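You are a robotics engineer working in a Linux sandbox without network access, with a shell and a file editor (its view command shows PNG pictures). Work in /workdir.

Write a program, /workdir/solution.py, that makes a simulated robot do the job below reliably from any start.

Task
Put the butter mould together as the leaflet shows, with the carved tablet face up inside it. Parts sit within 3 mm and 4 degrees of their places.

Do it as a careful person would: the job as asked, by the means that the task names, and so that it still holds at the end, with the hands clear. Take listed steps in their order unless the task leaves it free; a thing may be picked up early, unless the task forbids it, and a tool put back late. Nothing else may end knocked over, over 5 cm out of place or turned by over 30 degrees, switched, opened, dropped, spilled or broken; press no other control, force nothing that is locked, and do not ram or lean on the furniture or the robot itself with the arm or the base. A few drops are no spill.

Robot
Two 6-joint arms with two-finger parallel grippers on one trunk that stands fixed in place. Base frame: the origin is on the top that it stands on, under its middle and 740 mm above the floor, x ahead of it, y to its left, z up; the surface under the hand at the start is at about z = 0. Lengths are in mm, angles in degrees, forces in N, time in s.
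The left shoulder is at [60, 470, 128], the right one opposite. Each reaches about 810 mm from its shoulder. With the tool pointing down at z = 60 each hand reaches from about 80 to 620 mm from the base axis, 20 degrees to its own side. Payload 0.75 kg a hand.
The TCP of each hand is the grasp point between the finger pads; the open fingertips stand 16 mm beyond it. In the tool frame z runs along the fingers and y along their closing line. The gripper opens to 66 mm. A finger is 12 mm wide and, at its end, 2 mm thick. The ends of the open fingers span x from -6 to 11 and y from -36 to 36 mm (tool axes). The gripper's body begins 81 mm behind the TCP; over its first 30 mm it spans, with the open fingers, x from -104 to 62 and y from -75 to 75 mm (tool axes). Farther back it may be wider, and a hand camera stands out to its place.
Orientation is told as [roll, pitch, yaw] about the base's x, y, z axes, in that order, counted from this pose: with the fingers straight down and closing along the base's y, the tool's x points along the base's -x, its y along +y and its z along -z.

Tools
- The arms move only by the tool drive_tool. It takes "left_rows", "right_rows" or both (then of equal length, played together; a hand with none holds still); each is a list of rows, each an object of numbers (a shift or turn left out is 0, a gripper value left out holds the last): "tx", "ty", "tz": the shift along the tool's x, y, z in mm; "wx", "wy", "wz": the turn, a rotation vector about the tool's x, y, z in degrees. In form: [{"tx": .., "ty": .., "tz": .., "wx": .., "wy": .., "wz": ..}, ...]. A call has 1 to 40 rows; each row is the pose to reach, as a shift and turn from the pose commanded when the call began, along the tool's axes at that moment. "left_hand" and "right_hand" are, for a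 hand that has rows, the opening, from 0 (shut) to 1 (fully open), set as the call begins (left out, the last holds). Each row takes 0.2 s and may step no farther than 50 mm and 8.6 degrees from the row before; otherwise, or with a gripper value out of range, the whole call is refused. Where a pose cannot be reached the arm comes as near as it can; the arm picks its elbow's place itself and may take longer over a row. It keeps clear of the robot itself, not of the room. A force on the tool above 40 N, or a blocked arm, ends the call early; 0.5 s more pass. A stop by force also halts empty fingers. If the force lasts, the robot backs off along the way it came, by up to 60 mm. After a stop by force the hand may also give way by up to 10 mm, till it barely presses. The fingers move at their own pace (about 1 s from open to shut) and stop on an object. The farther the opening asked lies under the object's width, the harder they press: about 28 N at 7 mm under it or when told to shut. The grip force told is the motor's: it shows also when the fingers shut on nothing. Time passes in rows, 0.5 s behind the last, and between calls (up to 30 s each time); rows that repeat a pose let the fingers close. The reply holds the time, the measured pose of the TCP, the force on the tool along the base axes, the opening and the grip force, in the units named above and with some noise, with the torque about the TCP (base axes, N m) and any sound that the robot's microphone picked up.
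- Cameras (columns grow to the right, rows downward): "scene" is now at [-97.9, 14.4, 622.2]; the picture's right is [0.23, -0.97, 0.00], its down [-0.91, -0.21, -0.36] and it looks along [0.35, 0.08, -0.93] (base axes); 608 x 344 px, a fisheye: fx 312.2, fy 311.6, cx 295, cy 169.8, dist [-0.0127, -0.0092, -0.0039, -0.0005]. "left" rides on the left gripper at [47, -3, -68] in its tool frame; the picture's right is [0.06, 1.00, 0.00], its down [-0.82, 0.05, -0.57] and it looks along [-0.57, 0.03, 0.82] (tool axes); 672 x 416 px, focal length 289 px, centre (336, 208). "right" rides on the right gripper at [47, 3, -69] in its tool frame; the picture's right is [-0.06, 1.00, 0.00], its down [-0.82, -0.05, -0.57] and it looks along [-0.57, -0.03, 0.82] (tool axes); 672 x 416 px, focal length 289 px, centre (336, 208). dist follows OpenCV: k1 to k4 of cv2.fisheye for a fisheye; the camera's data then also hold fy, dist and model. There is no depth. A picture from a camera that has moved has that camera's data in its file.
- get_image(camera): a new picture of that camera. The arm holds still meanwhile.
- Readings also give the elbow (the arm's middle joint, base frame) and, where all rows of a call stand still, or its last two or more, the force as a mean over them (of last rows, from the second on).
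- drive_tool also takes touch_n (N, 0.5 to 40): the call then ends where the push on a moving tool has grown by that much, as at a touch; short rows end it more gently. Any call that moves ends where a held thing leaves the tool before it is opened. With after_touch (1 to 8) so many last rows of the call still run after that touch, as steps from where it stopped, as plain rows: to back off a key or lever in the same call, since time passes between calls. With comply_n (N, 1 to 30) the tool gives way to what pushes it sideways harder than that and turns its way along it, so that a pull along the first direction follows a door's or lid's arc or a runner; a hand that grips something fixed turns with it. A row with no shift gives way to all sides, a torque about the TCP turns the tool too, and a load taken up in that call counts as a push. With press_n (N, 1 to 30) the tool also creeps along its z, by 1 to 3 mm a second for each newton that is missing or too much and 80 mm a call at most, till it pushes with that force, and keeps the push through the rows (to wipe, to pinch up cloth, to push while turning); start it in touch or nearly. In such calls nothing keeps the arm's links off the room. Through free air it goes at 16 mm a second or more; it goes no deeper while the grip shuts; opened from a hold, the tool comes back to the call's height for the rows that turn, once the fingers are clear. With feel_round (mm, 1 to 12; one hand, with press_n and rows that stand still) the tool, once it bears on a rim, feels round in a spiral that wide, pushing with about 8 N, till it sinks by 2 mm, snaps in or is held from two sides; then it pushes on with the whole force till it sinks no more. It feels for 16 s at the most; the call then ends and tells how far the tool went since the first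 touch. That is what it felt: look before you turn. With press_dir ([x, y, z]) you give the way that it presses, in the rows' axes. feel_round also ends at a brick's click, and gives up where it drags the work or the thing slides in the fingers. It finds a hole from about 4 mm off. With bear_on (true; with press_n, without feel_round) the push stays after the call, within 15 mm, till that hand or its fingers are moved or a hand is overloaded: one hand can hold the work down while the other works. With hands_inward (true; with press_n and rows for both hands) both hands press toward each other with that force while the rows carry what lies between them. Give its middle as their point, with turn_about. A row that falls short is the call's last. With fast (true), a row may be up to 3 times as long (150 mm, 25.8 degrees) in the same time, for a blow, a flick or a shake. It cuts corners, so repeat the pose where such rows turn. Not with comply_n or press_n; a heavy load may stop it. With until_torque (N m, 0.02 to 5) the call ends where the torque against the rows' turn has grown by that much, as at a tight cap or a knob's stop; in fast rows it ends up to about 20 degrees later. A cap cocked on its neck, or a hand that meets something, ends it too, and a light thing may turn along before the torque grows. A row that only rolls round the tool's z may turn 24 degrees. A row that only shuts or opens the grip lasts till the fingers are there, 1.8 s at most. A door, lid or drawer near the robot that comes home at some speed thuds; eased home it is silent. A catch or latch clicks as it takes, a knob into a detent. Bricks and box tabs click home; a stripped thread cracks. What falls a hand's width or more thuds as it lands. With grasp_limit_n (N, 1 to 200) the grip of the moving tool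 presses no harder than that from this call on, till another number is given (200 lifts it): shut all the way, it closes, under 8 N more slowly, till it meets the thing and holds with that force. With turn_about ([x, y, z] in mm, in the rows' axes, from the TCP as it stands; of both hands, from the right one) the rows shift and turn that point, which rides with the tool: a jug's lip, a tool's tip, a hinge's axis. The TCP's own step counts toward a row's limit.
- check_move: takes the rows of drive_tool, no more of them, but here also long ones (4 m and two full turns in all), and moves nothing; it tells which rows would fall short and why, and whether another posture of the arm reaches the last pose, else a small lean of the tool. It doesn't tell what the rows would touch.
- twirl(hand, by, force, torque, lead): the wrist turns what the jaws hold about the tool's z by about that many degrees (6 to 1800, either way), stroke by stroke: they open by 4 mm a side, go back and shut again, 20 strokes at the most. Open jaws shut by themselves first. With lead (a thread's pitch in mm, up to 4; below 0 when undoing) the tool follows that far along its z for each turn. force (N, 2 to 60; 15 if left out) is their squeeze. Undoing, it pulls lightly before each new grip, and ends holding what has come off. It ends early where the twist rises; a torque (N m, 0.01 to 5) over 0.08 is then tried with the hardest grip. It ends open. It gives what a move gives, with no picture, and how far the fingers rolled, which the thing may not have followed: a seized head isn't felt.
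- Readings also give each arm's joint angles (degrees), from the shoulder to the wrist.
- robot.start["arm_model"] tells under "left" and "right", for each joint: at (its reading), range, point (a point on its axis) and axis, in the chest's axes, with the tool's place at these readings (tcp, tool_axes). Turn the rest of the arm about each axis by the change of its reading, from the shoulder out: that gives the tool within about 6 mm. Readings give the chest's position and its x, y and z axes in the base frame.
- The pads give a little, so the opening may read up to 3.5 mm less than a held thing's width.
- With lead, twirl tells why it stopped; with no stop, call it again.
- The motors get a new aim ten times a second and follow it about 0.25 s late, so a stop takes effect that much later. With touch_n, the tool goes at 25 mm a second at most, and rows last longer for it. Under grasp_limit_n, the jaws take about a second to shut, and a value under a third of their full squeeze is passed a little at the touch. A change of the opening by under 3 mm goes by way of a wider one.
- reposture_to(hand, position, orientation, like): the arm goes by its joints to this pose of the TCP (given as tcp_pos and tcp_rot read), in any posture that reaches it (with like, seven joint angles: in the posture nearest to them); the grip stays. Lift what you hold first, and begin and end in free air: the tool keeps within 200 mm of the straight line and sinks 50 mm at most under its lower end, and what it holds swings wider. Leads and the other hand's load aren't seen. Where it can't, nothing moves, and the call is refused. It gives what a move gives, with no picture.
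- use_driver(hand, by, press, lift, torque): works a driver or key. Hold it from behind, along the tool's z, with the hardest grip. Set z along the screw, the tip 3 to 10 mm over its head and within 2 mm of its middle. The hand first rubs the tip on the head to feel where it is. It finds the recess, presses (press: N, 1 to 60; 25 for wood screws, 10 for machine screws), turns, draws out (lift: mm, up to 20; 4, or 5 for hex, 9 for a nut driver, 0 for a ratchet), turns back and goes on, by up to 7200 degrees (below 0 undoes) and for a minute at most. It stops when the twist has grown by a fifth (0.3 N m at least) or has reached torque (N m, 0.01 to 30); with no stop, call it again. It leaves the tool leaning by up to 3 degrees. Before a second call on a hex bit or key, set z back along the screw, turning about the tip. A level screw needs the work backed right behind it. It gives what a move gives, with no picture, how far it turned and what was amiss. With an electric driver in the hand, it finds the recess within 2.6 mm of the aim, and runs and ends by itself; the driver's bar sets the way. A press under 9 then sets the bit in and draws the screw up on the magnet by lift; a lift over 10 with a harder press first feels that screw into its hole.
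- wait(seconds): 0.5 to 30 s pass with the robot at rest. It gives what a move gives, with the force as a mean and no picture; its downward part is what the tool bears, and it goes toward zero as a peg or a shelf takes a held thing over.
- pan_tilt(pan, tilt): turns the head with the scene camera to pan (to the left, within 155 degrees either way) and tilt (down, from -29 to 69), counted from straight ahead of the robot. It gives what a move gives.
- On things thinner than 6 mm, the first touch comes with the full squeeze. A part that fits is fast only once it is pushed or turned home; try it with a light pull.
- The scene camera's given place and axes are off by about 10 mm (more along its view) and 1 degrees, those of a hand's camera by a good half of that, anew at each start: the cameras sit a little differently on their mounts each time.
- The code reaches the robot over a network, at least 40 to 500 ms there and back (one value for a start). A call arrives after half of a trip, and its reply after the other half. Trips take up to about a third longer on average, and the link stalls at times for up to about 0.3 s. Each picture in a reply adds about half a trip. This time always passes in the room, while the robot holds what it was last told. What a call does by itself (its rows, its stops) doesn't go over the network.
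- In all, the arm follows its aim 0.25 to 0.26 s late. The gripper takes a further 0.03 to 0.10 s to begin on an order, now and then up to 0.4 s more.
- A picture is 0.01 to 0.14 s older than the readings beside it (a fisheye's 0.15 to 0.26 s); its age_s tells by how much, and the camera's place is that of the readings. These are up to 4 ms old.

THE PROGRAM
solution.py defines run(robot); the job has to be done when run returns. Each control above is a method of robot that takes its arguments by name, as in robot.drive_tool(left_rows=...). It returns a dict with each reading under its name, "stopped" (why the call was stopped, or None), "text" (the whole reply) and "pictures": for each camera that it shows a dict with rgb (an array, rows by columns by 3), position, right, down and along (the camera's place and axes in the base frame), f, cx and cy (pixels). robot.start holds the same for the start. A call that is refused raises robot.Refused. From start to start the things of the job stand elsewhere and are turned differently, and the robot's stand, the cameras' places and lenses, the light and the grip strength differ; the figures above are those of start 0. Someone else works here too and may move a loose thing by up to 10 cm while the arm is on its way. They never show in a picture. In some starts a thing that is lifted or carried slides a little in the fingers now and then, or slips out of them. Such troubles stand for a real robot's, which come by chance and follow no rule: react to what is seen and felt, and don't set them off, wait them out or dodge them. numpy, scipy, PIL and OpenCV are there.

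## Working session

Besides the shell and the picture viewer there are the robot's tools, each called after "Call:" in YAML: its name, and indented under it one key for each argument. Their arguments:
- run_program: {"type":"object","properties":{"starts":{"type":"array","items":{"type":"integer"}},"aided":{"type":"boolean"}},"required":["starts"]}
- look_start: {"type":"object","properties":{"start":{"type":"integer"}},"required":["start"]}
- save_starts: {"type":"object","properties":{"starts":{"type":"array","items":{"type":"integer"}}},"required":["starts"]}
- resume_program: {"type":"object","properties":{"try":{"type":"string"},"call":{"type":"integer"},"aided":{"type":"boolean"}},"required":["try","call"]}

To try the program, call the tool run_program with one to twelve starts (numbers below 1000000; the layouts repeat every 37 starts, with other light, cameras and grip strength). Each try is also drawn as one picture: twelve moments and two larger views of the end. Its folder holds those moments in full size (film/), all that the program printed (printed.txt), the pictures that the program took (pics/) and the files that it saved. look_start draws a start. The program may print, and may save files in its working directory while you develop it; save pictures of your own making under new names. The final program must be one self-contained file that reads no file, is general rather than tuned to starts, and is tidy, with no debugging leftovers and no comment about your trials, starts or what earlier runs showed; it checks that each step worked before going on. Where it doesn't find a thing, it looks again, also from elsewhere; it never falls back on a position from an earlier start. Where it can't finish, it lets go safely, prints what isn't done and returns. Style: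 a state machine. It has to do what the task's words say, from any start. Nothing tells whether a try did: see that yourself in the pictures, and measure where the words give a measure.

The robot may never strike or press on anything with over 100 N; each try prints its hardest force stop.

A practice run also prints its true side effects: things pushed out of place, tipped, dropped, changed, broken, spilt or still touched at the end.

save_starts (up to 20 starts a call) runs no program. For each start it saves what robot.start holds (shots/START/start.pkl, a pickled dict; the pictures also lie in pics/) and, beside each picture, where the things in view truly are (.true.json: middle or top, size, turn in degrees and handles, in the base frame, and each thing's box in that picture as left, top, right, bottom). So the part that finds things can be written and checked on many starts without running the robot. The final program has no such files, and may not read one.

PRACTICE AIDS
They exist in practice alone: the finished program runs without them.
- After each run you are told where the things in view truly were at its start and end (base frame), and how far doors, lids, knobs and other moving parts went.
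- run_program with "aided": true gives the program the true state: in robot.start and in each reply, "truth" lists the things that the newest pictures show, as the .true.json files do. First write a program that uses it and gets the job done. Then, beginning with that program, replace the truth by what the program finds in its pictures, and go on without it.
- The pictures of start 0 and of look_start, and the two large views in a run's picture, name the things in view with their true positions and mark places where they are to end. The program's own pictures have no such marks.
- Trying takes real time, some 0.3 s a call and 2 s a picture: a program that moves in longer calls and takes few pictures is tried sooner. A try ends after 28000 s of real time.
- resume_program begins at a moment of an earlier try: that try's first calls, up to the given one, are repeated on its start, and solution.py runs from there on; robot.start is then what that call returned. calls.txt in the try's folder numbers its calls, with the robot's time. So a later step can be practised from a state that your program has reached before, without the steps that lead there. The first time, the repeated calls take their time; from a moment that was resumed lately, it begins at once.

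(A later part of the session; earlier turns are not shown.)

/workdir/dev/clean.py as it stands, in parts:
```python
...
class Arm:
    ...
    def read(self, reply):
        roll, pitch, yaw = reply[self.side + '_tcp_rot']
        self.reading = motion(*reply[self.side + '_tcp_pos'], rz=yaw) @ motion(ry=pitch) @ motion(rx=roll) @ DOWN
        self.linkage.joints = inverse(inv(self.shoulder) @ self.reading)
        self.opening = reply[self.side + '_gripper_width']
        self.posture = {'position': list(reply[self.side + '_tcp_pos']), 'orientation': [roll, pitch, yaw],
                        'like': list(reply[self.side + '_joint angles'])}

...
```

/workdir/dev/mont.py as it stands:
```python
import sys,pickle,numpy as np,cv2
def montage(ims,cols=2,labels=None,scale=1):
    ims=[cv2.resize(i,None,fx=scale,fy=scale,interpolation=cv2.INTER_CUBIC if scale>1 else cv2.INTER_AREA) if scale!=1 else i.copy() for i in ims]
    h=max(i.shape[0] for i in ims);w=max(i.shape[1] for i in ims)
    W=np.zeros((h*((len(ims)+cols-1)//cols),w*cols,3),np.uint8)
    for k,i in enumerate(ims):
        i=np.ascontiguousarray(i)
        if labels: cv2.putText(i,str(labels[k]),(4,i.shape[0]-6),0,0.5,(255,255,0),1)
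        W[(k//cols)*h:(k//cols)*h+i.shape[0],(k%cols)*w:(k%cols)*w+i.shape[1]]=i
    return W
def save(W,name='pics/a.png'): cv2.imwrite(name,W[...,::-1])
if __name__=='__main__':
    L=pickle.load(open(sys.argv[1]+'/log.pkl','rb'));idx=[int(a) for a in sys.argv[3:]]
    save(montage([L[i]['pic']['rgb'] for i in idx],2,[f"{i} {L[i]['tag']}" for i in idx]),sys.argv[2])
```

```bash
cd /workdir; cat dev/src/1_geometry.py
```

```text
"""Put the butter mould together as its leaflet shows.

The head camera finds the parts. The hand cameras then fit edge models of the parts, and one
Kalman filter keeps the poses of all things together with the errors of arms and cameras.
A state machine takes the parts in the leaflet's order and checks each step in a picture.
Lengths are in mm, angles in degrees, poses are 4 x 4 matrices.
"""
import itertools
from collections import Counter, namedtuple
from contextlib import suppress
from enum import Enum, auto

import cv2
import numpy as np
from scipy.spatial.transform import Rotation

inv = np.linalg.inv
norm = np.linalg.norm


# ---------------------------------------------------------------- poses

def motion(x=0., y=0., z=0., rx=0., ry=0., rz=0.):
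    """The pose with this shift and this rotation vector."""
    pose = np.eye(4)
    pose[:3, :3] = cv2.Rodrigues(np.radians([float(rx), ry, rz]))[0]
    pose[:3, 3] = x, y, z
    return pose


def six(pose):
    """Shift and rotation vector of a pose."""
    return np.r_[pose[:3, 3], np.degrees(cv2.Rodrigues(pose[:3, :3].copy())[0].ravel())]


def apply(pose, points):
    return np.asarray(points, float) @ pose[:3, :3].T + pose[:3, 3]


def adjoint(pose):
    """Maps a small motion in the frame of a pose to the same motion in its parent's frame."""
    turn, place = pose[:3, :3], pose[:3, 3]
    out = np.zeros((6, 6))
    out[:3, :3] = out[3:, 3:] = turn
    out[:3, 3:] = np.radians(np.cross(place, turn.T).T)
    return out


def wrap(angle):
    return (angle + 180) % 360 - 180


def heading(vector):
    return np.degrees(np.arctan2(vector[1], vector[0]))


def planar(x, y, yaw):
    return motion(x, y, rz=yaw)


def raised(pose, height):
    return motion(z=height) @ pose


def ramp(value, low, high):
    return np.clip((value - low) / (high - low), 0, 1)


DOWN = np.diag([-1., 1., -1., 1.])
HALF_TURN = np.diag([-1., -1., 1., 1.])


# ---------------------------------------------------------------- shapes

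ROUNDING = .9
GRAZING = .2


def block(length, width, bottom, top, x=0., y=0.):
    return [[x - length / 2, y - width / 2, bottom], [x + length / 2, y + width / 2, top]]


class Shape:
    """Blocks with cuts, as solid boxes and as points along the outward edges.

    Covers are boxes that hide and obstruct things but show no straight edge themselves.
    """

    def __init__(self, blocks, cuts=(), covers=(), dark=False, glossy=False):
        self.dark, self.glossy = dark, glossy
        self.blocks = np.array(blocks, float)
        self.hulls = np.array(list(blocks) + list(covers), float)
        self.bounds = np.array([self.hulls[:, 0].min(0), self.hulls[:, 1].max(0)])
        boxes = np.array(list(blocks) + list(cuts), float)
        grid = [np.unique(boxes[:, :, axis]) for axis in range(3)]
        cells = np.stack(np.meshgrid(*[(g[1:] + g[:-1]) / 2 for g in grid], indexing='ij'), -1)
        inside = ((cells[..., None, :] > boxes[:, 0]) & (cells[..., None, :] < boxes[:, 1])).all(-1)
        filled = inside[..., :len(blocks)].any(-1) & ~inside[..., len(blocks):].any(-1)
        self.boxes = np.array(self._merge(filled, grid) + list(covers), float)
        self.points, self.directions, self.outward, self.edge = self._edges(filled, grid)
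        self.rank = np.arange(len(self.points)) * 0.618034 % 1

    @staticmethod
    def _merge(filled, grid):
        left, boxes = filled.copy(), []
        for first in np.argwhere(filled):
            if not left[tuple(first)]:
                continue
            last = first + 1
            for axis, step in enumerate(np.eye(3, dtype=int)):
                while last[axis] < filled.shape[axis] and filled[tuple(map(slice, first, last + step))].all():
                    last = last + step
            left[tuple(map(slice, first, last))] = False
            boxes.append([[g[i] for g, i in zip(grid, corner)] for corner in (first, last)])
        return boxes

    @staticmethod
    def _edges(filled, grid):
        """Points a mm apart, each with its edge's direction, outward diagonal and number."""
        rows, number = [], 0
        for a, b, c in ((0, 1, 2), (1, 0, 2), (2, 0, 1)):
            cell = np.moveaxis(np.pad(filled, 1), (a, b, c), (2, 0, 1))[..., 1:-1].astype(int)
            sharp = cell[:-1, :-1] + cell[1:, :-1] + cell[:-1, 1:] + cell[1:, 1:] == 1
            for j, k, i in np.argwhere(sharp):
                number += i == 0 or not sharp[j, k, i - 1]
                low, high = grid[a][i:i + 2]
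                count = max(1, round(high - low))
                row = np.zeros((count, 10))
                row[:, a] = low + (np.arange(count) + .5) * (high - low) / count
                row[:, [b, c, 3 + a, 9]] = grid[b][j], grid[c][k], 1, number
                row[:, [6 + b, 6 + c]] = 1 - 2 * np.argwhere(cell[j:j + 2, k:k + 2, i])[0]
                rows.append(row)
        points, directions, outward, edge = np.split(np.concatenate(rows), (3, 6, 9), 1)
        return points, directions, outward, edge.ravel().astype(int)

    def resting(self, lie):
        """Its pose from the middle of its footprint if it lies like this."""
        turn = motion(0, 0, 0, *lie)
        low, high = np.sort(apply(turn, self.bounds), 0)
        return motion(*-(low + high * [1, 1, 0]) / [2, 2, 1]) @ turn

    def seen_from(self, eye, chosen):
        """The chosen edge points, drawn in where the eye sees a rounded edge as an outline."""
        across = np.cross(self.points[chosen] - eye, self.directions[chosen])
        across /= norm(across, axis=1, keepdims=True) + 1e-9
        reach = (across * self.outward[chosen]).sum(1, keepdims=True)
        return self.points[chosen] - ROUNDING * across * (reach - np.clip(reach, -1, 1))

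    def mirrors(self, eye, chosen):
        """For the chosen edge points, the way onto a face seen so flat that it mirrors the table; else zero."""
        view = eye - self.points[chosen]
        slant = self.outward[chosen] * view / norm(view, axis=1, keepdims=True)
        flat = (slant > 0) & (slant < GRAZING) & self.glossy
        return -self.outward[chosen] * ~flat * flat[:, :2].any(1, keepdims=True)

    def first_hit(self, origin, targets):
        """For rays from the origin: the first hit as a share of the way to each target."""
        way = targets - origin
        scale = 1 / np.where(abs(way) < 1e-9, 1e-9, way)

        def entry(boxes, rays):
            a, b = (boxes[:, 0] + .05 - origin) * rays[:, None], (boxes[:, 1] - .05 - origin) * rays[:, None]
            near, far = np.minimum(a, b).max(-1), np.maximum(a, b).min(-1)
            return np.where((near < far) & (far > 0), near, np.inf).min(1)

        hits = entry(self.bounds[None], scale)
        close = np.isfinite(hits)
        hits[close] = entry(self.boxes, scale[close])
        return hits


BOTH = (-1, 1)
SLOT_Y, SLOT_FLOOR, BASE_TOP = 33, 19, 27
GROOVE_X, NOTCH_X, NOTCH_DEPTH, SIDE_HEIGHT = 54, 74, 12, 64
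LEG_HEIGHT, FOOT_HEIGHT, PLUG_HEIGHT = 18.3, 6.3, 18
SHAPES = {
    'base': Shape([block(216, 124, 0, BASE_TOP)],
                  [block(185, 15, SLOT_FLOOR, BASE_TOP, y=s * SLOT_Y) for s in BOTH]
                  + [block(71, 31, BASE_TOP - FOOT_HEIGHT, BASE_TOP)], dark=True),
    'tablet': Shape([block(96, 50, FOOT_HEIGHT, 18)], covers=[block(70, 30, 0, FOOT_HEIGHT)]),
    'side': Shape([block(184, 14, 0, SIDE_HEIGHT)],
                  [block(15, 14, SIDE_HEIGHT - NOTCH_DEPTH, SIDE_HEIGHT, x=s * NOTCH_X) for s in BOTH]
                  + [block(11, 5, 0, SIDE_HEIGHT, x=s * GROOVE_X, y=4.5) for s in BOTH]),
    'end': Shape([block(61, 10, 0, 56)]),
    'clamp': Shape([block(105, 14, 0, 45.5)], [block(83, 14, 0, LEG_HEIGHT)], dark=True, glossy=True),
    'rammer': Shape([block(112, 68, PLUG_HEIGHT, 25), block(96, 50, 0, PLUG_HEIGHT)], covers=[block(28, 28, 25, 64)]),
    'side holder': Shape([block(210, 100, 0, 16)], [block(187, 17, 6, 16, y=s * 28) for s in BOTH]),
    'end holder': Shape([block(190, 46, 0, 16)], [block(63, 13, 6, 16, x=s * 48) for s in BOTH]),
}
RACKS = {'side holder': ('side', [motion(y=s * 28, z=6) for s in BOTH]),
         'end holder': ('end', [motion(x=s * 48, z=6) for s in BOTH])}
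BOARDS = ('side', 'end', 'clamp')
# How a thing may rest, as its turn about x and y.
UPRIGHT, UPSIDE_DOWN, ON_END, FLAT = (0, 0), (180, 0), ((0, 90), (0, -90)), ((90, 0), (-90, 0))
# Where the parts sit in the base.
RIM = SLOT_FLOOR + SIDE_HEIGHT
SEATS = {
    'tablet': [motion(z=BASE_TOP - FOOT_HEIGHT)],
    'side': [motion(y=-SLOT_Y, z=SLOT_FLOOR), motion(y=SLOT_Y, z=SLOT_FLOOR) @ HALF_TURN],
    'end': [motion(x=s * GROOVE_X, z=BASE_TOP, rz=90) for s in BOTH],
    'clamp': [motion(x=s * NOTCH_X, z=RIM - NOTCH_DEPTH - LEG_HEIGHT, rz=90) for s in BOTH],
    'rammer': [motion(z=RIM - PLUG_HEIGHT)],
}


def corners_of(box):
    return np.array(list(itertools.product(*np.transpose(box))))


def placed_boxes(pose, boxes):
    """Centres, axes and half sizes of boxes that ride on a pose."""
    boxes = np.asarray(boxes, float)
    return apply(pose, boxes.mean(1)), np.tile(pose[:3, :3], (len(boxes), 1, 1)), (boxes[:, 1] - boxes[:, 0]) / 2


def join_boxes(sets):
    return tuple(np.concatenate(column) for column in zip(*sets))


def gaps(poses, boxes, obstacles):
    """For each pose, a lower bound on the distance between the boxes on it and the obstacles."""
    poses, boxes = np.asarray(poses), np.asarray(boxes, float)
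    centres, axes, halves = obstacles
    turn, half = poses[:, :3, :3], (boxes[:, 1] - boxes[:, 0]) / 2
    between = (boxes.mean(1) @ turn.transpose(0, 2, 1) + poses[:, None, :3, 3])[:, :, None] - centres
    spread = abs(np.einsum('pia,oib->poab', turn, axes))
    own = abs(np.einsum('pnoi,pia->pnoa', between, turn)) - half[:, None] \
        - np.einsum('poab,ob->poa', spread, halves)[:, None]
    other = abs(np.einsum('pnoi,oib->pnob', between, axes)) - halves - np.einsum('poab,na->pnob', spread, half)
    return np.maximum(own.max(-1), other.max(-1)).min((1, 2))


# ---------------------------------------------------------------- kinematics

UPPER_ARM, FOREARM, HAND = np.array([59.55, 0, 300]), 300., 199.75
LINKS = ((np.zeros(3), 2), (np.zeros(3), 1), (UPPER_ARM, 1), (np.array([0, 0, FOREARM]), 2),
         (np.zeros(3), 1), (np.zeros(3), 2))
JOINT_RANGE = np.array([[-150, -85, 28, -95, -95, -168], [150, 68, 163, 95, 122, 168]])


def forward(joints):
    """The tool's pose from the shoulder, and its motion for a degree of each joint."""
    pose, twists = np.eye(4), np.zeros((6, 6))
    for i, (offset, axis) in enumerate(LINKS):
        pose = pose @ motion(*offset, *np.eye(3)[axis] * joints[i])
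        (x, y, z), (a, b, c) = pose[:3, 3] * np.pi / 180, pose[:3, axis]
        twists[:, i] = y * c - z * b, z * a - x * c, x * b - y * a, a, b, c
    return pose @ motion(z=HAND), twists


def inverse(pose):
    """The joint angles, elbow up, for a tool pose from the shoulder; stretched if out of reach."""
    wrist = pose[:3, 3] - HAND * pose[:3, 2]
    upper = norm(UPPER_ARM)
    bend = np.arccos(np.clip((wrist @ wrist - upper ** 2 - FOREARM ** 2) / (2 * upper * FOREARM), -1, 1))
    lean = np.arctan2(norm(wrist[:2]), wrist[2]) - np.arctan2(FOREARM * np.sin(bend), upper + FOREARM * np.cos(bend))
    crank = np.arctan2(UPPER_ARM[0], UPPER_ARM[2])
    rest = (motion(rz=heading(wrist)) @ motion(ry=np.degrees(lean + bend)))[:3, :3].T @ pose[:3, :3]
    return np.degrees([np.arctan2(wrist[1], wrist[0]), lean - crank, bend + crank,
                       np.arctan2(rest[1, 2], rest[0, 2]), np.arccos(np.clip(rest[2, 2], -1, 1)),
                       np.arctan2(rest[2, 1], -rest[2, 0])])
```

```bash
cd /workdir; cat dev/src/4_arm.py; cat dev/lg.sh; cat dev/env.py | head -80
```

```text
# ---------------------------------------------------------------- arms

class Trouble(Exception):
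    """A step didn't go as it should."""


class Missing(Trouble):
    """A thing isn't where it was believed to be."""


ROW_KEYS = ('tx', 'ty', 'tz', 'wx', 'wy', 'wz')
FULL_OPENING = 66.
TIP = np.array([2.8, 0, 16])
FINGER_LINE = np.array([[18., 23.6, -34.6], [7.7, 2.1, 16], [7.7, 0, 16], [-2.1, 0, 16], [-21.9, 5.4, -40]])
HAND_BOXES = [[[-108, -36, -165], [62, 36, -81]], [[-36, -75, -115], [36, 75, -81]],
              [[-50, -50, -230], [50, 50, -115]], [[25, -25, -100], [75, 25, -58]]]
FINGER_BOXES = np.array([[[-4, 0, 8], [9, 5, 16]], [[-9, 0, -6], [12, 11, 8]], [[-20, 0, -34], [18, 24, -6]],
                         [[-25, 0, -81], [22, 45, -34]]])
SLACK = (.8, .8, .8, .25, .25, .25)
LONGEST_REACH, SHORTEST_REACH, FOLDED_ELBOW = 590., 135., 141.
FRICTION = np.array([.2, .7, .5, .35, .45, .3])
IDLE_JOINTS = np.array([1, 0, 0, 1, 0, 1])
SHAKE = (1.8, 1.8, -1.6, -1.6, 1.4, 1.4, -1.2, -1.2, 1., 1., -.8, -.8, 0)
CLEARANCE = 22.
DETOURS = ((-70, 0), (0, 90), (0, -90), (70, 0), (-140, 0), (0, 190), (0, -190))
SEEN = .55


def hand_boxes(opening):
    finger = FINGER_BOXES + [0, opening / 2, 0]
    return np.r_[HAND_BOXES, finger, np.sort(finger * [1, -1, 1], 1)]


def wrist_of(pose):
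    return pose[..., :3, 3] - HAND * pose[..., :3, 2]


def distance(a, b):
    """How far a hand moves between two poses, with a degree counted as a mm and a half."""
    step = six(inv(a) @ b)
    return norm(step[:3]) + 1.5 * norm(step[3:])


def short_steps(start, end):
    """Tool poses on the way between two sets of joint angles, no farther apart than a row may step."""
    a, b = forward(start)[0], forward(end)[0]
    step = six(inv(a) @ b)
    if norm(step[:3]) < 48 and norm(step[3:]) < 8.4 and abs(end - start).max() < 30:
        return [b]
    return short_steps(start, (start + end) / 2) + short_steps((start + end) / 2, end)


class Arm:
    """An arm with its gripper and camera. Poses given to it are true poses of the tool."""

    def __init__(self, robot, belief, scene, side):
        self.robot, self.scene, self.side = robot, scene, side
        self.outward = 1 if side == 'left' else -1
        self.shoulder = motion(60, 470 * self.outward, 128)
        self.linkage = Linkage(belief, self.shoulder)
        self.tool = Frame(belief, Frame(belief, self.linkage, np.eye(4), (.7, .3, .7, .2, .3, .2)), np.eye(4), SLACK)
        self.read(robot.start)
        picture = robot.start['pictures'][side]
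        mount = inv(self.reading) @ camera_pose(picture)
        self.camera = Camera(belief, self.tool, mount, (3.5, 3, 6.5, .35, .35, .35), picture)
        self.held, self.held_width = None, 0.
        self.partner, self.calibrated = None, False
        self.bias, self.trend, self.leeways = np.zeros(6), np.zeros(6), {}
        self.looked_from, self.picture = self.reading, Picture(picture['rgb'])
        self.anchor()

    def anchor(self):
        """Make the measured pose the commanded one."""
        self.command, self.aim = self.reading, self.linkage.joints
        self.read(self.robot.reposture_to(hand=self.side, **self.posture))

    def bend(self):
        """Draw a stretched arm in by its joints: rows can't tell which way its elbow has to go."""
        if self.stretch(self.reading) > LONGEST_REACH:
            goal = self.within_reach(self.reading)
            like = np.insert(inverse(inv(self.shoulder) @ goal), 2, 0)
            order = dict(self.posture, position=goal[:3, 3].tolist(), like=like.tolist())
            self.read(self.robot.reposture_to(hand=self.side, **order))
            self.anchor()

    def read(self, reply):
        roll, pitch, yaw = reply[self.side + '_tcp_rot']
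        self.reading = motion(*reply[self.side + '_tcp_pos'], rz=yaw) @ motion(ry=pitch) @ motion(rx=roll) @ DOWN
        self.linkage.joints = inverse(inv(self.shoulder) @ self.reading)
        self.opening = reply[self.side + '_gripper_width']
        self.posture = {'position': list(reply[self.side + '_tcp_pos']), 'orientation': [roll, pitch, yaw],
                        'like': list(reply[self.side + '_joint angles'])}

    def pose(self):
        return self.tool.pose()

    def joints_for(self, pose):
        """The joint readings at which the tool truly has this pose."""
        beyond = self.tool.parent.value @ self.tool.value
        joints = inverse(inv(self.linkage.root.pose()) @ pose @ inv(beyond)) - self.linkage.errors.value
        return wrap(joints)

    def stretch(self, poses):
        return norm(wrist_of(poses) - self.shoulder[:3, 3], axis=-1)

    def reaches(self, pose):
        joints = self.joints_for(pose)
        return self.stretch(pose) < LONGEST_REACH + 4 and (joints == np.clip(joints, *JOINT_RANGE)).all() \
            and self.leeway(pose) > 0

    def leeway(self, pose):
        """How much nearer to the arm's foot than at this pose the robot would let the hand go, up to 12 mm."""
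        joints = self.joints_for(pose)
        key = joints.round(1).tobytes()
        if joints[2] > FOLDED_ELBOW and pose[2, 3] < 150 and key not in self.leeways:
            toward = (self.shoulder - pose)[:2, 3] / norm((self.shoulder - pose)[:2, 3])
            way = list(np.linspace(self.linkage.joints, self.joints_for(motion(*toward * -60, 150) @ pose), 7)[1:])
            way += [self.joints_for(motion(*toward * nearer) @ pose) for nearer in (0, 4, 8, 12)]
            rows = self.rows([self.shoulder @ forward(joints + self.lead(joints, 0))[0] for joints in way])
            short = self.robot.check_move(**rows)['text'].partition('(')[0].replace(',', ' ').split()
            self.leeways[key] = 12 - 4 * sum(str(len(way) - back) in short for back in range(4))
        return self.leeways.get(key, 12)

    def within_reach(self, pose):
        """The pose, shifted toward or away from the shoulder and with the wrist eased if it is out of reach."""
        wrist = wrist_of(pose) - self.shoulder[:3, 3]
        radius = norm(wrist[:2])
        farthest = np.sqrt(max(LONGEST_REACH ** 2 - wrist[2] ** 2, SHORTEST_REACH ** 2))
        pose = motion(*wrist[:2] * (np.clip(radius, SHORTEST_REACH, farthest) / radius - 1)) @ pose
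        joints = self.joints_for(pose)
        excess = joints[4] - JOINT_RANGE[1, 4] + 1
        if excess > 0:
            joints = joints + self.linkage.errors.value
            beyond = self.tool.parent.value @ self.tool.value
            pose = self.linkage.root.pose() @ forward(joints - excess * np.eye(6)[4])[0] @ beyond
        return pose

    # ---- paths

    def chart(self, pose):
        """Place, lean and turn of a tool pose; the turn counts as the wrist has to make it."""
        axis = np.cross([0, 0, -1.], pose[:3, 2])
        lean = axis / (norm(axis) + 1e-12) * np.degrees(np.arctan2(norm(axis), -pose[2, 2]))
        turn = heading((inv(motion(0, 0, 0, *lean)) @ pose @ DOWN)[:, 0])
        joints = self.joints_for(pose)
        near = joints[0] - joints[5] - self.linkage.errors.value[5]
        return np.r_[pose[:3, 3], lean[:2], near + wrap(turn - near)]

    def line(self, corners, pace, turn_pace=7.):
        """Poses along straight legs between corners of the chart."""
        poses = []
        for a, b in zip(corners, corners[1:]):
            turn = norm(b[3:5] - a[3:5]) + abs(b[5] - a[5])
            count = int(np.ceil(max(norm(b[:3] - a[:3]) / pace, turn / turn_pace)))
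            for u in np.linspace(a, b, count + 1)[1:]:
                poses.append(self.within_reach(motion(*u[:5]) @ motion(rz=u[5]) @ DOWN))
        return poses

    def through(self, poses, pace, turn_pace):
        """Poses along straight legs between poses that lie close together."""
        corners = np.array([self.chart(pose) for pose in poses])
        corners[:, 5] = corners[0, 5] + wrap(corners[:, 5] - corners[0, 5])
        return self.line(corners, pace, turn_pace) or poses[-1:]

    def clearance(self, poses, opening):
        """How far the hand and what it holds keep from things and from the other hand, at each pose."""
        other = placed_boxes(self.partner.pose(), hand_boxes(self.partner.opening))
        poses, obstacles = np.asarray(poses), join_boxes([self.scene.obstacles(without=self.held), other])
        gap = gaps(poses, hand_boxes(opening), obstacles)
        if self.held is not None:
            gap = np.minimum(gap, gaps(poses @ self.held.value, self.held.shape.hulls, obstacles))
        return gap

    def route(self, goal, pace, margin):
        """The lowest way to the goal that keeps clear of things: up, across, maybe round, and down."""
        ends = self.pose(), goal
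        overlap = np.clip(self.clearance(ends, self.opening), -30, 0)[:, None]
        start, end = map(self.chart, ends)
        middle, best = (start + end) / 2, (-np.inf, None)
        detours = [np.r_[middle[:2] + shift, 0, middle[3:5], turn]
                   for shift in DETOURS for turn in (middle[5], start[5], end[5])]
        options = [(rise, None) for rise in range(0, 200, 20)]
        options += [(rise, via) for via in detours for rise in range(0, 200, 40)]
        for rise, via in sorted(options, key=lambda option: option[0] + 70 * (option[1] is not None)):
            corners = [np.r_[u[:2], max(start[2], end[2]) + rise, u[3:]] for u in (start, via, end) if u is not None]
            poses = self.line([start] + corners + [end], pace) or [goal]
            aside = np.array([[norm(pose[:2, 3] - other[:2, 3]) + 90 * norm(pose[:3, 0] - other[:3, 0])
                               for pose in poses] for other in ends])
            spare = self.clearance(poses, self.opening) - np.minimum(margin, (aside + overlap).min(0))
            spare = np.where(aside.min(0) > 4, spare, 0).min()
            if spare > best[0] and all(self.reaches(pose) for pose in poses[2::2]):
                best = spare, poses
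                if spare >= 0:
                    break
        if best[0] < -margin * .6:
            raise Trouble('there is no clear way for the %s arm' % self.side)
        return best[1]

    # ---- driving

    def rows(self, poses):
        steps = (six(inv(self.command) @ pose).tolist() for pose in poses)
        return {self.side + '_rows': [dict(zip(ROW_KEYS, step)) for step in steps]}

    def play(self, commands, opening=None, push=None):
        """Drive through commanded joint angles, in as few calls as the rows' limits allow."""
        poses, last = [], inverse(inv(self.shoulder) @ self.command)
        for joints in commands:
            poses += [self.shoulder @ pose for pose in short_steps(last, joints)]
            last = joints
        while poses:
            batch = list(itertools.takewhile(lambda pose: norm(six(inv(self.command) @ pose)[3:]) < 165, poses[:40]))
            order = self.rows(batch)
            if opening is not None:
                order[self.side + '_hand'] = float(np.clip(opening / FULL_OPENING, 0, 1))
            if push is not None:
                order.update(press_n=push, press_dir=list(map(float, -self.command[2, :3])))
            reply = self.robot.drive_tool(**order)
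            self.read(reply)
            self.command, poses = batch[-1], poses[len(batch):]
            if reply['stopped']:
                self.command, self.aim = self.reading, self.linkage.joints
            elif push is None and ('out of reach' in reply['text'] or distance(self.command, self.reading) > 80):
                self.anchor()
                raise Trouble('the %s arm did not follow' % self.side)
            if self.held is not None and opening is None and self.opening < self.held_width - 5:
                part, self.held = self.held, None
                self.scene.lose(part, stray=True)
                raise Trouble('the %s slipped from the fingers' % part.kind)
            if reply['stopped']:
                raise Trouble(reply['stopped'])

    def lead(self, joints, trend):
        """What a command must add to joint angles for sag, and for friction along the trend."""
        load = norm(forward(joints)[0][:2, 3]) / 330
        return self.bias + trend * FRICTION * [1, load, 1, 1, 1, 1] - [0, .9 * load, .35, 0, 0, 0]

    def follow(self, poses, shake=False, opening=None, push=None):
        """Drive through poses; a fading shake frees the joints that friction would hold off their aim."""
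        targets = [self.joints_for(pose) for pose in poses]
        if shake:
            targets += targets[-1:] * (len(SHAKE) - len(targets))
        commands, last = [], self.linkage.joints
        for i, joints in enumerate(targets):
            joints[5] = np.clip(last[5] + wrap(joints[5] - last[5]), *JOINT_RANGE[:, 5])
            self.trend = np.where(abs(joints - last) > .04, np.sign(joints - last), self.trend)
            left = len(targets) - i
            if shake and left <= len(SHAKE):
                self.trend = np.where(IDLE_JOINTS, SHAKE[-left], self.trend)
            commands.append(joints + self.lead(joints, self.trend))
            last = joints
        self.aim = targets[-1]
        self.play(commands + commands[-1:], opening, push)

    def press(self, poses, push):
        """Drive through poses while the tool sinks as far as this push takes it."""
        try:
            self.follow(poses, push=push)
        finally:
            self.anchor()

    def slide(self, goal, pace, shake=False):
        """Go straight to a pose near by."""
        self.follow(self.through([self.pose(), goal], pace, pace / 2), shake)

    def settle(self, goal, pace=4.):
        """Go straight to a pose in free air, and learn how far the joints lag there."""
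        self.slide(goal, pace, shake=True)
        self.bias = np.clip(self.bias + .6 * np.clip(self.aim - self.linkage.joints, -1, 1), -1, 1)

    def travel(self, goal, margin=CLEARANCE, opening=None):
        self.follow(self.route(goal, 42. if self.held is None else 28., margin), opening=opening)

    def rise(self, height, pace=6.):
        """Go straight up, and on if the arm sags."""
        goal = raised(self.pose(), height)
        self.slide(goal, pace)
        short = goal[2, 3] - self.pose()[2, 3]
        if short > max(2, height / 4):
            self.slide(raised(goal, short), pace)

    def withdraw(self, length):
        """Go back along the fingers."""
        self.slide(self.pose() @ motion(z=-length), 5.)

    def set_fingers(self, opening):
        joints = inverse(inv(self.shoulder) @ self.command)
        self.play([joints] * 2, opening)
        for _ in range(4):
            before = self.opening
            self.play([joints], opening)
            if abs(self.opening - before) < .6:
                break

    def take(self, part, grasp, width):
        """Shut the fingers on a part and hang it on the tool; they centre it and turn it square."""
        error = six(inv(self.pose()) @ part.pose() @ grasp)
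        self.set_fingers(0)
        if not width - 5 < self.opening < width + 3:
            raise Trouble('the fingers did not close on the %s' % part.kind)
        free = part.kind == 'rammer'
        self.held, self.held_width = part, self.opening
        part.attach(self.tool, motion(*error * [1, 0, 1, free, 1, free]) @ inv(grasp),
                    (1.5, .4, 1.5, 2.5 if free else .6, 1.5, 2.5 if free else .5), grasp @ motion(z=7))

    def rest_pose(self, swing=25):
        """A pose on the arm's own side, out of the head camera's way."""
        return self.shoulder @ motion(*apply(motion(rz=self.outward * swing), [260, 0, 125])) @ DOWN

    def park(self, swing=25):
        if distance(self.pose(), self.rest_pose(swing)) > 70:
            self.travel(self.rest_pose(swing))

    # ---- seeing

    def finger_lines(self):
        return [apply(self.pose(), (FINGER_LINE + [0, self.opening / 2, 0]) * [1, s, 1]) for s in BOTH]

    def finger_samples(self):
        points, directions = [], []
        for sign, line in zip(BOTH, self.finger_lines()):
            for a, b, count in ((line[0], line[1], 30), (line[2], line[3], 8), (line[3], line[4], 30)):
                points.append(np.linspace(a, b, count + 4)[3:-1])
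                directions.append(np.tile(-sign * (b - a) / norm(b - a), (count, 1)))
        points = np.concatenate(points)
        return edge_samples(self.camera, np.zeros(len(points), int), points, np.concatenate(directions), FINGER)

    def snap(self):
        return self.robot.get_image(camera=self.side)['pictures'][self.side]['rgb']

    def calibrate(self):
        """Learn where the camera sits on the hand from the fingers' outline at two openings."""
        before = self.camera.belief.snapshot()
        for opening in (FULL_OPENING, 16):
            self.set_fingers(opening)
            if fit(self.camera, Picture(self.snap()), [self.tool], self.finger_samples)[self.tool].share < .65:
                self.camera.belief.restore(before)
                return
        self.calibrated = True

    def finger_mask(self, size):
        mask = np.zeros(size, np.uint8)
        for sign, line in zip(BOTH, self.finger_lines()):
            pixels = self.camera.project(line)
            sideways = self.camera.project(line[:1] + sign * 300 * self.pose()[:3, 1])
            downward = pixels[4] + 5 * (pixels[4] - pixels[3])
            outline = np.r_[sideways, pixels, [downward, [sideways[0, 0], downward[1]]]]
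            cv2.fillPoly(mask, [np.rint(outline).astype(np.int32)], 1)
        return cv2.dilate(mask, np.ones((9, 9))) > 0

    def would_see(self, pose, thing):
        """How many edge points of a thing and of what it carries the camera would show from a pose."""
        joints, self.linkage.joints = self.linkage.joints, self.joints_for(pose)
        blank = Picture(self.picture.rgb, self.finger_mask(self.picture.mask.shape))
        group = [body for body in self.scene.known() if body.rides_on(thing)]
        count = len(body_samples(self.camera, blank, self.scene.known(), group, 3.5).owner)
        self.linkage.joints = joints
        return count

    def look(self, *needed):
        """Fit all that the hand camera shows; the needed things have to be where they are expected."""
        self.tool.fade(.95 * np.exp(-distance(self.looked_from, self.reading) / 250), SLACK)
        self.looked_from = self.reading
        rgb = self.snap()
        self.picture = Picture(rgb, self.finger_mask(rgb.shape[:2]))
        before = self.camera.belief.snapshot()
        sights = observe(self.camera, self.picture, self.scene.known(), needed)
        for thing in needed:
            sight = pooled(sights, thing)
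            if sight.share < SEEN or sight.count < 25:
                self.camera.belief.restore(before)
                raise Missing('the %s is not where it was seen' % thing.kind)
        for side in self.scene.all('side'):
            if side in sights and sights[side].share > SEEN and abs(side.grooves) < 3 and not side.fallen():
                self.find_grooves(side)
        return sights

    def scan(self, poses):
        """Look from each of some poses that lie close together; gives the camera's poses with the pictures."""
        self.travel(poses[0], margin=45, opening=FULL_OPENING)
        views = []
        for pose in poses:
            self.slide(pose, 7.)
            self.look()
            views.append((self.camera.pose(), self.picture))
        return views

    def find_grooves(self, side):
        """Weigh on which face a side has its grooves, by their dark mouths in its top edge."""
        eye = self.camera.pose()[:3, 3]
        for x in (-GROOVE_X, GROOVE_X):
            points = apply(side.pose(), [(x + dx, y, SIDE_HEIGHT + .1) for y in (4.5, -4.5, -.5) for dx in (-3, 0, 3)])
            pixels = self.camera.project(points)
            if norm(points[0] - eye) < 260 and self.picture.shows(pixels).all() \
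                    and (first_hits(self.scene.known(), eye, points) > 1).all():
                ahead, behind, middle = sample(self.picture.light, pixels.reshape(3, 3, 2)).mean(1)
                side.grooves += np.clip(4 * (abs(ahead - middle) - abs(behind - middle)) / middle, -1, 1)
        if side.grooves < 0:
            side.grooves = -side.grooves
            side.attach(side.parent, side.value @ HALF_TURN, (.7, .7, .2, 1, .1, .5))
#!/bin/bash
# lg.sh RUN START FROM TO [p: with pictures] [n: with moves]
awk -v a=${3:-0} -v b=${4:-99999} '{t=substr($0,2,5)+0; if($0!~/^\[/ || (t>=a&&t<=b)) print}' /workdir/runs/$1_start$2/dev.txt | { [[ $5 == *n* ]] && cat || grep -v "^\[ *[0-9]*\]     n"; } | { [[ $5 == *p* ]] && cat || grep -v "  pic \|  HEAD "; } | sed 's/  */ /g' | cut -c1-${W:-230}
import glob as _g
for _f in sorted(_g.glob('/workdir/dev/src/[1-9]_*.py')): exec(open(_f).read())
exec(open('/workdir/dev/dbg.py').read())
def gam(rgb,g=.6): return (255*(rgb/255.)**g).astype(np.uint8)
def loadpic(run,n):
    d=glob.glob(f'/workdir/runs/{run}')[0]
    cam,bodies,needed,kw,m=pload(f'{d}/ov/{n:03d}.pkl');rgb=cv2.imread(f'{d}/ov/{n:03d}.png')[...,::-1].copy()
    mask=np.unpackbits(m)[:rgb.shape[0]*rgb.shape[1]].reshape(rgb.shape[:2])>0
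    return cam,bodies,needed,kw,Picture(rgb,mask),rgb
```

```bash
cd /workdir; ls runs/038_start124 runs/038_start124/st | head -150 | tr '\n' ' '; grep -n "did not get round" runs/038_start*/dev.txt | cut -c1-150
```

```text
runs/038_start124: calls.txt dev.txt film film.png ov pics printed.txt rec.pkl solution.py st  runs/038_start124/st: 106_enter.pkl 111_seat.pkl 114_release.pkl 117_check.pkl 119_survey.pkl 121_choose.pkl 121_inspect.pkl 123_grasp.pkl 130_carry.pkl 135_retreat.pkl 138_survey.pkl 140_search.pkl 149_choose.pkl 157_inspect.pkl 170_grasp.pkl 177_carry.pkl 179_set_down.pkl 185_release.pkl 188_check.pkl 190_survey.pkl 192_choose.pkl 192_inspect.pkl 194_grasp.pkl 19_survey.pkl 201_carry.pkl 203_aim.pkl 20_choose.pkl 20_inspect.pkl 211_enter.pkl 216_seat.pkl 219_release.pkl 222_check.pkl 224_survey.pkl 227_choose.pkl 227_inspect.pkl 229_grasp.pkl 22_grasp.pkl 238_carry.pkl 240_aim.pkl 242_enter.pkl 247_seat.pkl 252_release.pkl 255_check.pkl 261_retreat.pkl 264_survey.pkl 266_choose.pkl 266_inspect.pkl 268_grasp.pkl 274_seat.pkl 277_release.pkl 280_check.pkl 282_survey.pkl 284_choose.pkl 284_inspect.pkl 286_grasp.pkl 293_carry.pkl 295_aim.pkl 306_enter.pkl 30_carry.pkl 311_seat.pkl 314_release.pkl 317_check.pkl 319_survey.pkl 321_choose.pkl 321_inspect.pkl 323_grasp.pkl 32_set_down.pkl 330_carry.pkl 335_retreat.pkl 338_survey.pkl 340_search.pkl 349_survey.pkl 34_release.pkl 352_choose.pkl 352_inspect.pkl 357_grasp.pkl 364_carry.pkl 366_set_down.pkl 370_release.pkl 373_check.pkl 375_survey.pkl 378_choose.pkl 378_inspect.pkl 37_check.pkl 380_grasp.pkl 387_carry.pkl 389_aim.pkl 39_survey.pkl 401_enter.pkl 405_seat.pkl 408_release.pkl 411_check.pkl 413_survey.pkl 415_choose.pkl 415_inspect.pkl 417_grasp.pkl 424_carry.pkl 429_retreat.pkl 42_choose.pkl 432_survey.pkl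 434_search.pkl 43_inspect.pkl 450_choose.pkl 450_inspect.pkl 454_grasp.pkl 459_retreat.pkl 462_survey.pkl 465_search.pkl 474_choose.pkl 474_inspect.pkl 478_grasp.pkl 47_grasp.pkl 483_retreat.pkl 486_survey.pkl 489_search.pkl 498_choose.pkl 498_inspect.pkl 4_prepare.pkl 502_grasp.pkl 507_retreat.pkl 510_survey.pkl 513_search.pkl 522_choose.pkl 522_inspect.pkl 525_drag.pkl 534_survey.pkl 536_search.pkl 545_choose.pkl 545_inspect.pkl 549_grasp.pkl 54_carry.pkl 554_retreat.pkl 557_survey.pkl 560_search.pkl 569_choose.pkl 569_inspect.pkl 56_aim.pkl runs/038_start118/dev.txt:395:[  962] RECOVER call 455 left end w 35.8 Trouble('the fingers did not get round the end')
runs/038_start118/dev.txt:409:[  995] RECOVER call 469 left end w 36.1 Trouble('the fingers did not get round the end')
runs/038_start124/dev.txt:420:[  944] RECOVER call 459 right clamp w 36.1 Trouble('the fingers did not get round the clamp')
runs/038_start124/dev.txt:440:[ 1008] RECOVER call 483 right clamp w 36.0 Trouble('the fingers did not get round the clamp')
runs/038_start124/dev.txt:460:[ 1073] RECOVER call 507 right clamp w 35.8 Trouble('the fingers did not get round the clamp')
runs/038_start124/dev.txt:498:[ 1197] RECOVER call 554 right clamp w 36.0 Trouble('the fingers did not get round the clamp')
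runs/038_start124/dev.txt:518:[ 1260] RECOVER call 578 right clamp w 35.8 Trouble('the fingers did not get round the clamp')
runs/038_start124/dev.txt:538:[ 1319] RECOVER call 601 right clamp w 36.2 Trouble('the fingers did not get round the clamp')
runs/038_start126/dev.txt:174:[  454] RECOVER call 207 right side w 66.0 Trouble('the fingers did not get round the side')
runs/038_start126/dev.txt:194:[  518] RECOVER call 231 right side w 66.0 Trouble('the fingers did not get round the side')
runs/038_start128/dev.txt:162:[  352] RECOVER call 183 left side w 65.9 Trouble('the fingers did not get round the side')
runs/038_start139/dev.txt:423:[ 1075] RECOVER call 494 right clamp w 36.0 Trouble('the fingers did not get round the clamp')
runs/038_start151/dev.txt:346:[  916] RECOVER call 392 left end w 66.2 Trouble('the fingers did not get round the end')
runs/038_start151/dev.txt:366:[  977] RECOVER call 414 left end w 66.2 Trouble('the fingers did not get round the end')
runs/038_start151/dev.txt:404:[ 1116] RECOVER call 461 left end w 66.3 Trouble('the fingers did not get round the end')
```

```bash
cd /workdir; W=260 dev/lg.sh 038 124 860 1080 pn | head -90; tail -5 runs/038_start124/printed.txt
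```

```text
[ 861] TAKE right clamp miss [-0.9 -0.1 0.2 -0.1 0.1 0. ] w 12.9 F [ 2. -1. 6.]
[ 863] CARRY call 424 right clamp w 12.9
[ 870] DROP clamp 7 16 [101. -68. 118.]
[ 871] RECOVER call 429 right clamp w 0.0 Trouble('the clamp slipped from the fingers')
[ 871] RETREAT call 429 right clamp w 0.0
[ 876] SURVEY call 432
[ 880] HEAD 107 call 434 (0.2s) base:254/0.98 sh:366/0.94 eh:175/0.92 ramm:106/0.91 tabl:26/0.46 clam:93/0.86 side:139/0.92 side:114/0.92 end:33/0.81 end:47/0.90
[ 880] DROPPED clamp from 118: [163.0, -140.0, 7.0] tilt 90 z [0.0, 14.0] lost 1
[ 880] SEARCH call 434
[ 886] pic 108 call 437 (0.3s) base:166/0.82 sh:210/0.91 side:88/0.90 side:111/0.91 end:42/0.95
[ 889] pic 109 call 439 (0.2s) base:134/0.78 sh:179/0.93 side:104/0.94 side:107/0.88 end:42/0.91
[ 891] pic 110 call 441 (0.2s) base:176/0.85 sh:207/0.96 side:98/0.96 side:106/0.92 end:46/0.94
[ 891] LOCATE 16614 (array([ 157., -133., 7.]), array([0.01, 1. , 0.07])) 2.4s
[ 898] pic 111 call 444 (0.2s) base:148/0.71 sh:113/0.94 side:124/0.93 side:138/0.77 end:37/0.82
[ 901] pic 112 call 446 (0.3s) base:171/0.83 sh:92/0.96 ramm:16/1.00 clam:74/0.56 side:142/0.94 side:145/0.78 end:26/0.97 end:24/0.96
[ 903] pic 113 call 448 (0.2s) base:163/0.86 sh:149/0.96 clam:33/0.78 side:140/0.94 side:149/0.81 end:28/0.94 end:27/0.97
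[ 903] LOCATE 22746 (array([ 156., -132., 5.]), array([ 0.01, 1. , -0.04])) 2.5s
[ 903] PLACE clamp True merits [0.9 0.89 0.45 0.48] centre [ 159. -141. 7.] up [0. 1. 0.] (90, 0) true ([163.0, -140.0, 7.0], 90)
[ 903] pic 114 call 449 (0.3s) base:163/0.91 sh:150/0.96 *clam:158/0.91 clam:32/0.72 side:140/0.93 side:148/0.80 end:28/1.00 end:27/0.91 [ 2.3 -0.9 -0.8 0.2 0. 0.2]
[ 914] CHOOSE call 450
[ 914] plan right clamp cost 1.6 grasp [ 25. 11. 32. -90. 0. 0.] at [ 166. -163. 7.] seat [ 300. 84. 159. 0. -69. -166.]
[ 914] INSPECT call 450 right clamp w 65.9
[ 922] pic 115 call 453 (1.0s) base:174/0.97 tabl:14/0.14 *clam:179/0.74 side:181/0.97 end:60/0.98 [-0.5 0.2 0.3 -0.1 0.2 0.2]
[ 922] PLACE clamp True merits [0.85 0.85 0.4 0.39] centre [ 158. -141. 7.] up [0. 1. 0.] (90, 0) true ([163.0, -140.0, 7.0], 90)
[ 922] pic 116 call 454 (1.3s) base:171/0.98 tabl:14/0.00 *clam:179/0.76 side:182/0.97 end:60/0.97 [-0.7 0.6 0.5 -0. -0. 0.1]
[ 922] plan right clamp cost 1.6 grasp [ 25. 11. 32. -90. 0. 0.] at [ 167. -162. 7.] seat [ 300. 84. 159. 0. -69. -166.]
[ 922] GRASP call 454 right clamp w 65.9
[ 931] pic 117 call 457 (0.2s) base:122/0.69 *clam:147/0.86 [ 0.7 0. -0.2 -0. -0. 0. ]
[ 944] RECOVER call 459 right clamp w 36.1 Trouble('the fingers did not get round the clamp')
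[ 944] RETREAT call 459 right clamp w 36.1
[ 948] SURVEY call 462
[ 956] HEAD 118 call 465 (0.4s) base:251/0.98 sh:366/0.96 eh:175/0.92 ramm:106/0.90 tabl:26/0.42 clam:115/0.39 clam:95/0.85 side:140/0.94 side:122/0.90 end:33/0.81 end:47/0.90
[ 956] SEARCH call 465
[ 963] pic 119 call 468 (0.4s) base:159/0.83 sh:121/0.93 ramm:16/1.00 clam:30/0.81 side:135/0.91 side:133/0.82 end:24/1.00 end:31/0.82
[ 966] pic 120 call 470 (0.3s) base:188/0.84 sh:64/0.94 eh:26/0.89 ramm:79/0.88 clam:90/0.72 side:156/0.95 side:136/0.82 end:30/0.91 end:22/1.00
[ 968] pic 121 call 472 (0.3s) base:182/0.83 sh:120/0.95 eh:24/0.85 clam:94/0.65 side:157/0.92 side:142/0.83 end:33/0.86 end:25/1.00
[ 968] LOCATE 23215 (array([ 156., -125., 5.]), array([ 0. , -1. , -0.03])) 2.2s
[ 968] PLACE clamp True merits [0.82 0.85 0.45 0.43] centre [ 159. -134. 7.] up [0. 1. 0.] (90, 0) true ([161.0, -132.0, 7.0], 90)
[ 968] pic 122 call 473 (0.8s) base:180/0.84 sh:126/0.95 eh:23/0.89 *clam:148/0.62 clam:94/0.70 side:156/0.90 side:142/0.84 end:33/0.83 end:25/0.96 [ 3.4 -0.6 -0.1 0.2 -1.3 0.1]
[ 979] CHOOSE call 474
[ 979] plan right clamp cost 1.8 grasp [ 25. 11. 32. -90. 0. 0.] at [ 163. -156. 7.] seat [ 300. 84. 159. 0. -69. -166.]
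[ 979] INSPECT call 474 right clamp w 66.2
[ 988] pic 123 call 477 (0.4s) base:157/0.99 tabl:23/0.55 *clam:181/0.84 side:161/0.97 side:31/0.64 end:78/0.99 [-0.1 0.5 0.6 0.1 -0. 0.3]
[ 988] PLACE clamp True merits [0.85 0.84 0.39 0.39] centre [ 156. -134. 7.] up [0. 1. 0.] (90, 0) true ([161.0, -132.0, 7.0], 90)
[ 988] pic 124 call 478 (0.4s) base:157/0.99 tabl:22/0.58 *clam:182/0.84 side:161/0.97 side:30/0.52 end:78/0.98 [-0.3 0.6 0.6 -0. -0.2 0.1]
[ 988] plan right clamp cost 1.8 grasp [ 25. 11. 32. -90. 0. 0.] at [ 163. -155. 7.] seat [ 300. 84. 159. 0. -69. -166.]
[ 988] GRASP call 478 right clamp w 66.2
[ 995] pic 125 call 481 (0.3s) base:162/0.78 *clam:145/0.86 [ 0.6 -0. -0.5 -0. -0.1 -0.1]
[ 1008] RECOVER call 483 right clamp w 36.0 Trouble('the fingers did not get round the clamp')
[ 1008] RETREAT call 483 right clamp w 36.0
[ 1012] SURVEY call 486
[ 1021] HEAD 126 call 489 (0.4s) base:254/0.98 sh:366/0.96 eh:175/0.92 ramm:106/0.90 tabl:27/0.49 clam:116/0.37 clam:95/0.85 side:139/0.95 side:121/0.91 end:33/0.81 end:47/0.90
[ 1021] SEARCH call 489
[ 1027] pic 127 call 492 (0.4s) base:152/0.78 sh:118/0.96 clam:24/0.72 side:134/0.87 side:138/0.84 end:26/1.00 end:32/0.79
[ 1030] pic 128 call 494 (0.3s) base:184/0.82 sh:61/0.95 eh:20/1.00 ramm:70/0.97 clam:90/0.68 side:156/0.91 side:136/0.82 end:30/0.84 end:22/0.93
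[ 1032] pic 129 call 496 (0.2s) base:176/0.85 sh:124/0.93 eh:15/0.93 clam:89/0.66 side:140/0.88 side:143/0.85 end:35/0.81 end:25/0.96
[ 1032] LOCATE 23118 (array([ 155., -118., 7.]), array([ 0.01, 1. , -0.08])) 2.4s
[ 1032] PLACE clamp True merits [0.87 0.86 0.45 0.45] centre [ 157. -128. 7.] up [0. 1. 0.] (90, 0) true ([159.0, -124.0, 7.0], 90)
[ 1032] pic 130 call 497 (0.7s) base:176/0.86 sh:134/0.94 eh:14/0.92 *clam:147/0.65 clam:88/0.65 side:139/0.90 side:144/0.78 end:35/0.87 end:25/0.90 [ 4.2 -1. 0.7 0.2 -3. 0.2]
[ 1044] CHOOSE call 498
[ 1044] plan right clamp cost 1.9 grasp [ 25. 11. 32. -90. 0. 0.] at [ 159. -149. 7.] seat [ 300. 84. 159. 0. -69. -166.]
[ 1044] INSPECT call 498 right clamp w 66.1
[ 1052] pic 131 call 501 (1.0s) base:157/0.99 tabl:31/0.60 *clam:178/0.84 side:124/0.95 side:59/0.76 end:90/0.97 [-0.6 1.1 1.5 0.1 -0.4 0.3]
[ 1052] PLACE clamp True merits [0.85 0.84 0.39 0.39] centre [ 155. -125. 7.] up [0. 1. 0.] (90, 0) true ([159.0, -124.0, 7.0], 90)
[ 1052] pic 132 call 502 (0.4s) base:156/1.00 tabl:31/0.67 *clam:179/0.82 side:123/0.96 side:59/0.70 end:89/0.97 [-0.2 0.5 0.5 -0.1 0. 0.1]
[ 1052] plan right clamp cost 1.9 grasp [ 25. 11. 32. -90. 0. 0.] at [ 160. -147. 7.] seat [ 300. 84. 159. 0. -69. -166.]
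[ 1052] GRASP call 502 right clamp w 66.1
[ 1060] pic 133 call 505 (0.3s) base:181/0.73 *clam:145/0.90 side:16/0.75 [ 0.7 -0. -0.5 0.1 -0.1 0.1]
[ 1073] RECOVER call 507 right clamp w 35.8 Trouble('the fingers did not get round the clamp')
[ 1073] RETREAT call 507 right clamp w 35.8
[ 1077] SURVEY call 510
1197s GRASP clamp the fingers did not get round the clamp
1260s GRASP clamp the fingers did not get round the clamp
1319s GRASP clamp the fingers did not get round the clamp
Not in place: clamp, rammer (the fingers did not get round the clamp).
checks 25 cpu 272 real 2503
```

```bash
cd /workdir; cat dev/dbg.py | head -70; python3 - <<'E'
exec(open('/workdir/dev/env.py').read())
ims=[cv2.imread(f'runs/038_start124/ov/{n:03d}.jpg')[...,::-1] for n in (116,117,123,125)]
save(np.vstack([np.hstack(ims[:2]),np.hstack(ims[2:])]))
E
```

```text
import sys,pickle,json,time,glob
sys.path.insert(0,'/workdir/dev')
from mont import montage,save
np.set_printoptions(linewidth=200,suppress=True,precision=2)
def draw(camera,picture,bodies,rgb,scale=1,spacing=3.5,text=None):
    im=cv2.resize(rgb,None,fx=scale,fy=scale,interpolation=cv2.INTER_CUBIC) if scale!=1 else rgb.copy()
    if bodies:
        s=body_samples(camera,picture,bodies,bodies,spacing)
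        for (u,v),k,o in zip(s.pixel,s.kind,s.owner): cv2.circle(im,(int(round((u*scale-.5)*16)),int(round((v*scale-.5)*16))),7,(255,0,255) if k else [(0,255,255),(0,80,255),(0,255,0)][o%3],-1,cv2.LINE_AA,4)
    e=cv2.resize(picture.mask.astype(np.uint8),None,fx=scale,fy=scale,interpolation=cv2.INTER_NEAREST);im[(e-cv2.erode(e,np.ones((3,3))))>0]=(255,255,0)
    if text: cv2.putText(im,text,(4,im.shape[0]-22),0,0.45,(255,255,255),1)
    return im
NAMES={'butter mould base':'base','carved tablet':'tablet','grooved side':'side','end board':'end','wooden clamp':'clamp','butter rammer':'rammer','side holder':'side holder','end holder':'end holder','leaflet':'leaflet'}
def truth_pose(t): return motion(t['centre'][0],t['centre'][1],t['foot_top_z'][0],rz=t['yaw']+(90 if t['name'] in('wooden clamp','leaflet') else 0))
def truth_err(kind,pose,tr):
    c=[truth_pose(t) for t in tr if NAMES[t['name']]==kind]
    if not c: return np.full(4,np.nan)
    if kind=='leaflet':c=[T@motion(x=-96) for T in c]
    T=min(c,key=lambda T:norm(T[:3,3]-pose[:3,3]));return np.r_[pose[:3,3]-T[:3,3],(heading(pose[:,0])-heading(T[:,0])+90)%180-90]
import io
def pdump(obj,path):
    G=globals()
    class P(pickle.Pickler):
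        def persistent_id(s,o):
            if isinstance(o,type) and G.get(o.__name__) is o and o.__module__==G['Belief'].__module__: return 'c:'+o.__name__
            if isinstance(o,G['Shape']): return 's:'+[k for k,v in G['SHAPES'].items() if v is o][0]
            if type(o).__name__=='Spy': return 'robot'
            if type(o).__name__=='Picture': return 'none'
    with open(path,'wb') as f:P(f).dump(obj)
def pload(path,robot=None):
    G=globals()
    class U(pickle.Unpickler):
        def persistent_load(s,i): return robot if i=='robot' else None if i=='none' else G[i[2:]] if i[0]=='c' else G['SHAPES'][i[2:]]
    return U(open(path,'rb')).load()
_pload=pload
def pload(path,robot=None):
    j=_pload(path,robot)
    if hasattr(j,'scene'):
        for b in j.scene.things: b.__dict__.setdefault('lie',(0,0))
        j.scene.__dict__.setdefault('strays',set());j.scene.__dict__.setdefault('spots',[])
        j.arms[0].partner,j.arms[1].partner=j.arms[::-1]
    return j
def scatter(x,y,c,title='',s=None,W=640,H=420):
    im=np.full((H,W,3),255,np.uint8);f=lambda v,a,b:(a+(v-v.min())/(np.ptp(v)+1e-9)*(b-a))
    col=cv2.applyColorMap(f(c,0,255).astype(np.uint8)[:,None],cv2.COLORMAP_TURBO)[:,0,::-1]
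    for t in np.linspace(0,1,6):
        u,v=int(45+t*(W-60)),int(H-25-t*(H-50));cv2.line(im,(u,25),(u,H-25),(225,)*3);cv2.line(im,(45,v),(W-15,v),(225,)*3)
        cv2.putText(im,f'{x.min()+t*np.ptp(x):.0f}',(u-12,H-8),0,.4,(0,0,0));cv2.putText(im,f'{y.min()+t*np.ptp(y):.0f}',(4,v+4),0,.4,(0,0,0))
    for i,(u,v) in enumerate(zip(f(x,45,W-15),f(y,H-25,25))):cv2.circle(im,(int(u),int(v)),3 if s is None else int(s[i]),tuple(map(int,col[i])),-1)
    cv2.putText(im,f'{title} c {c.min():.0f}..{c.max():.0f}',(50,15),0,.45,(0,0,0));return im
```

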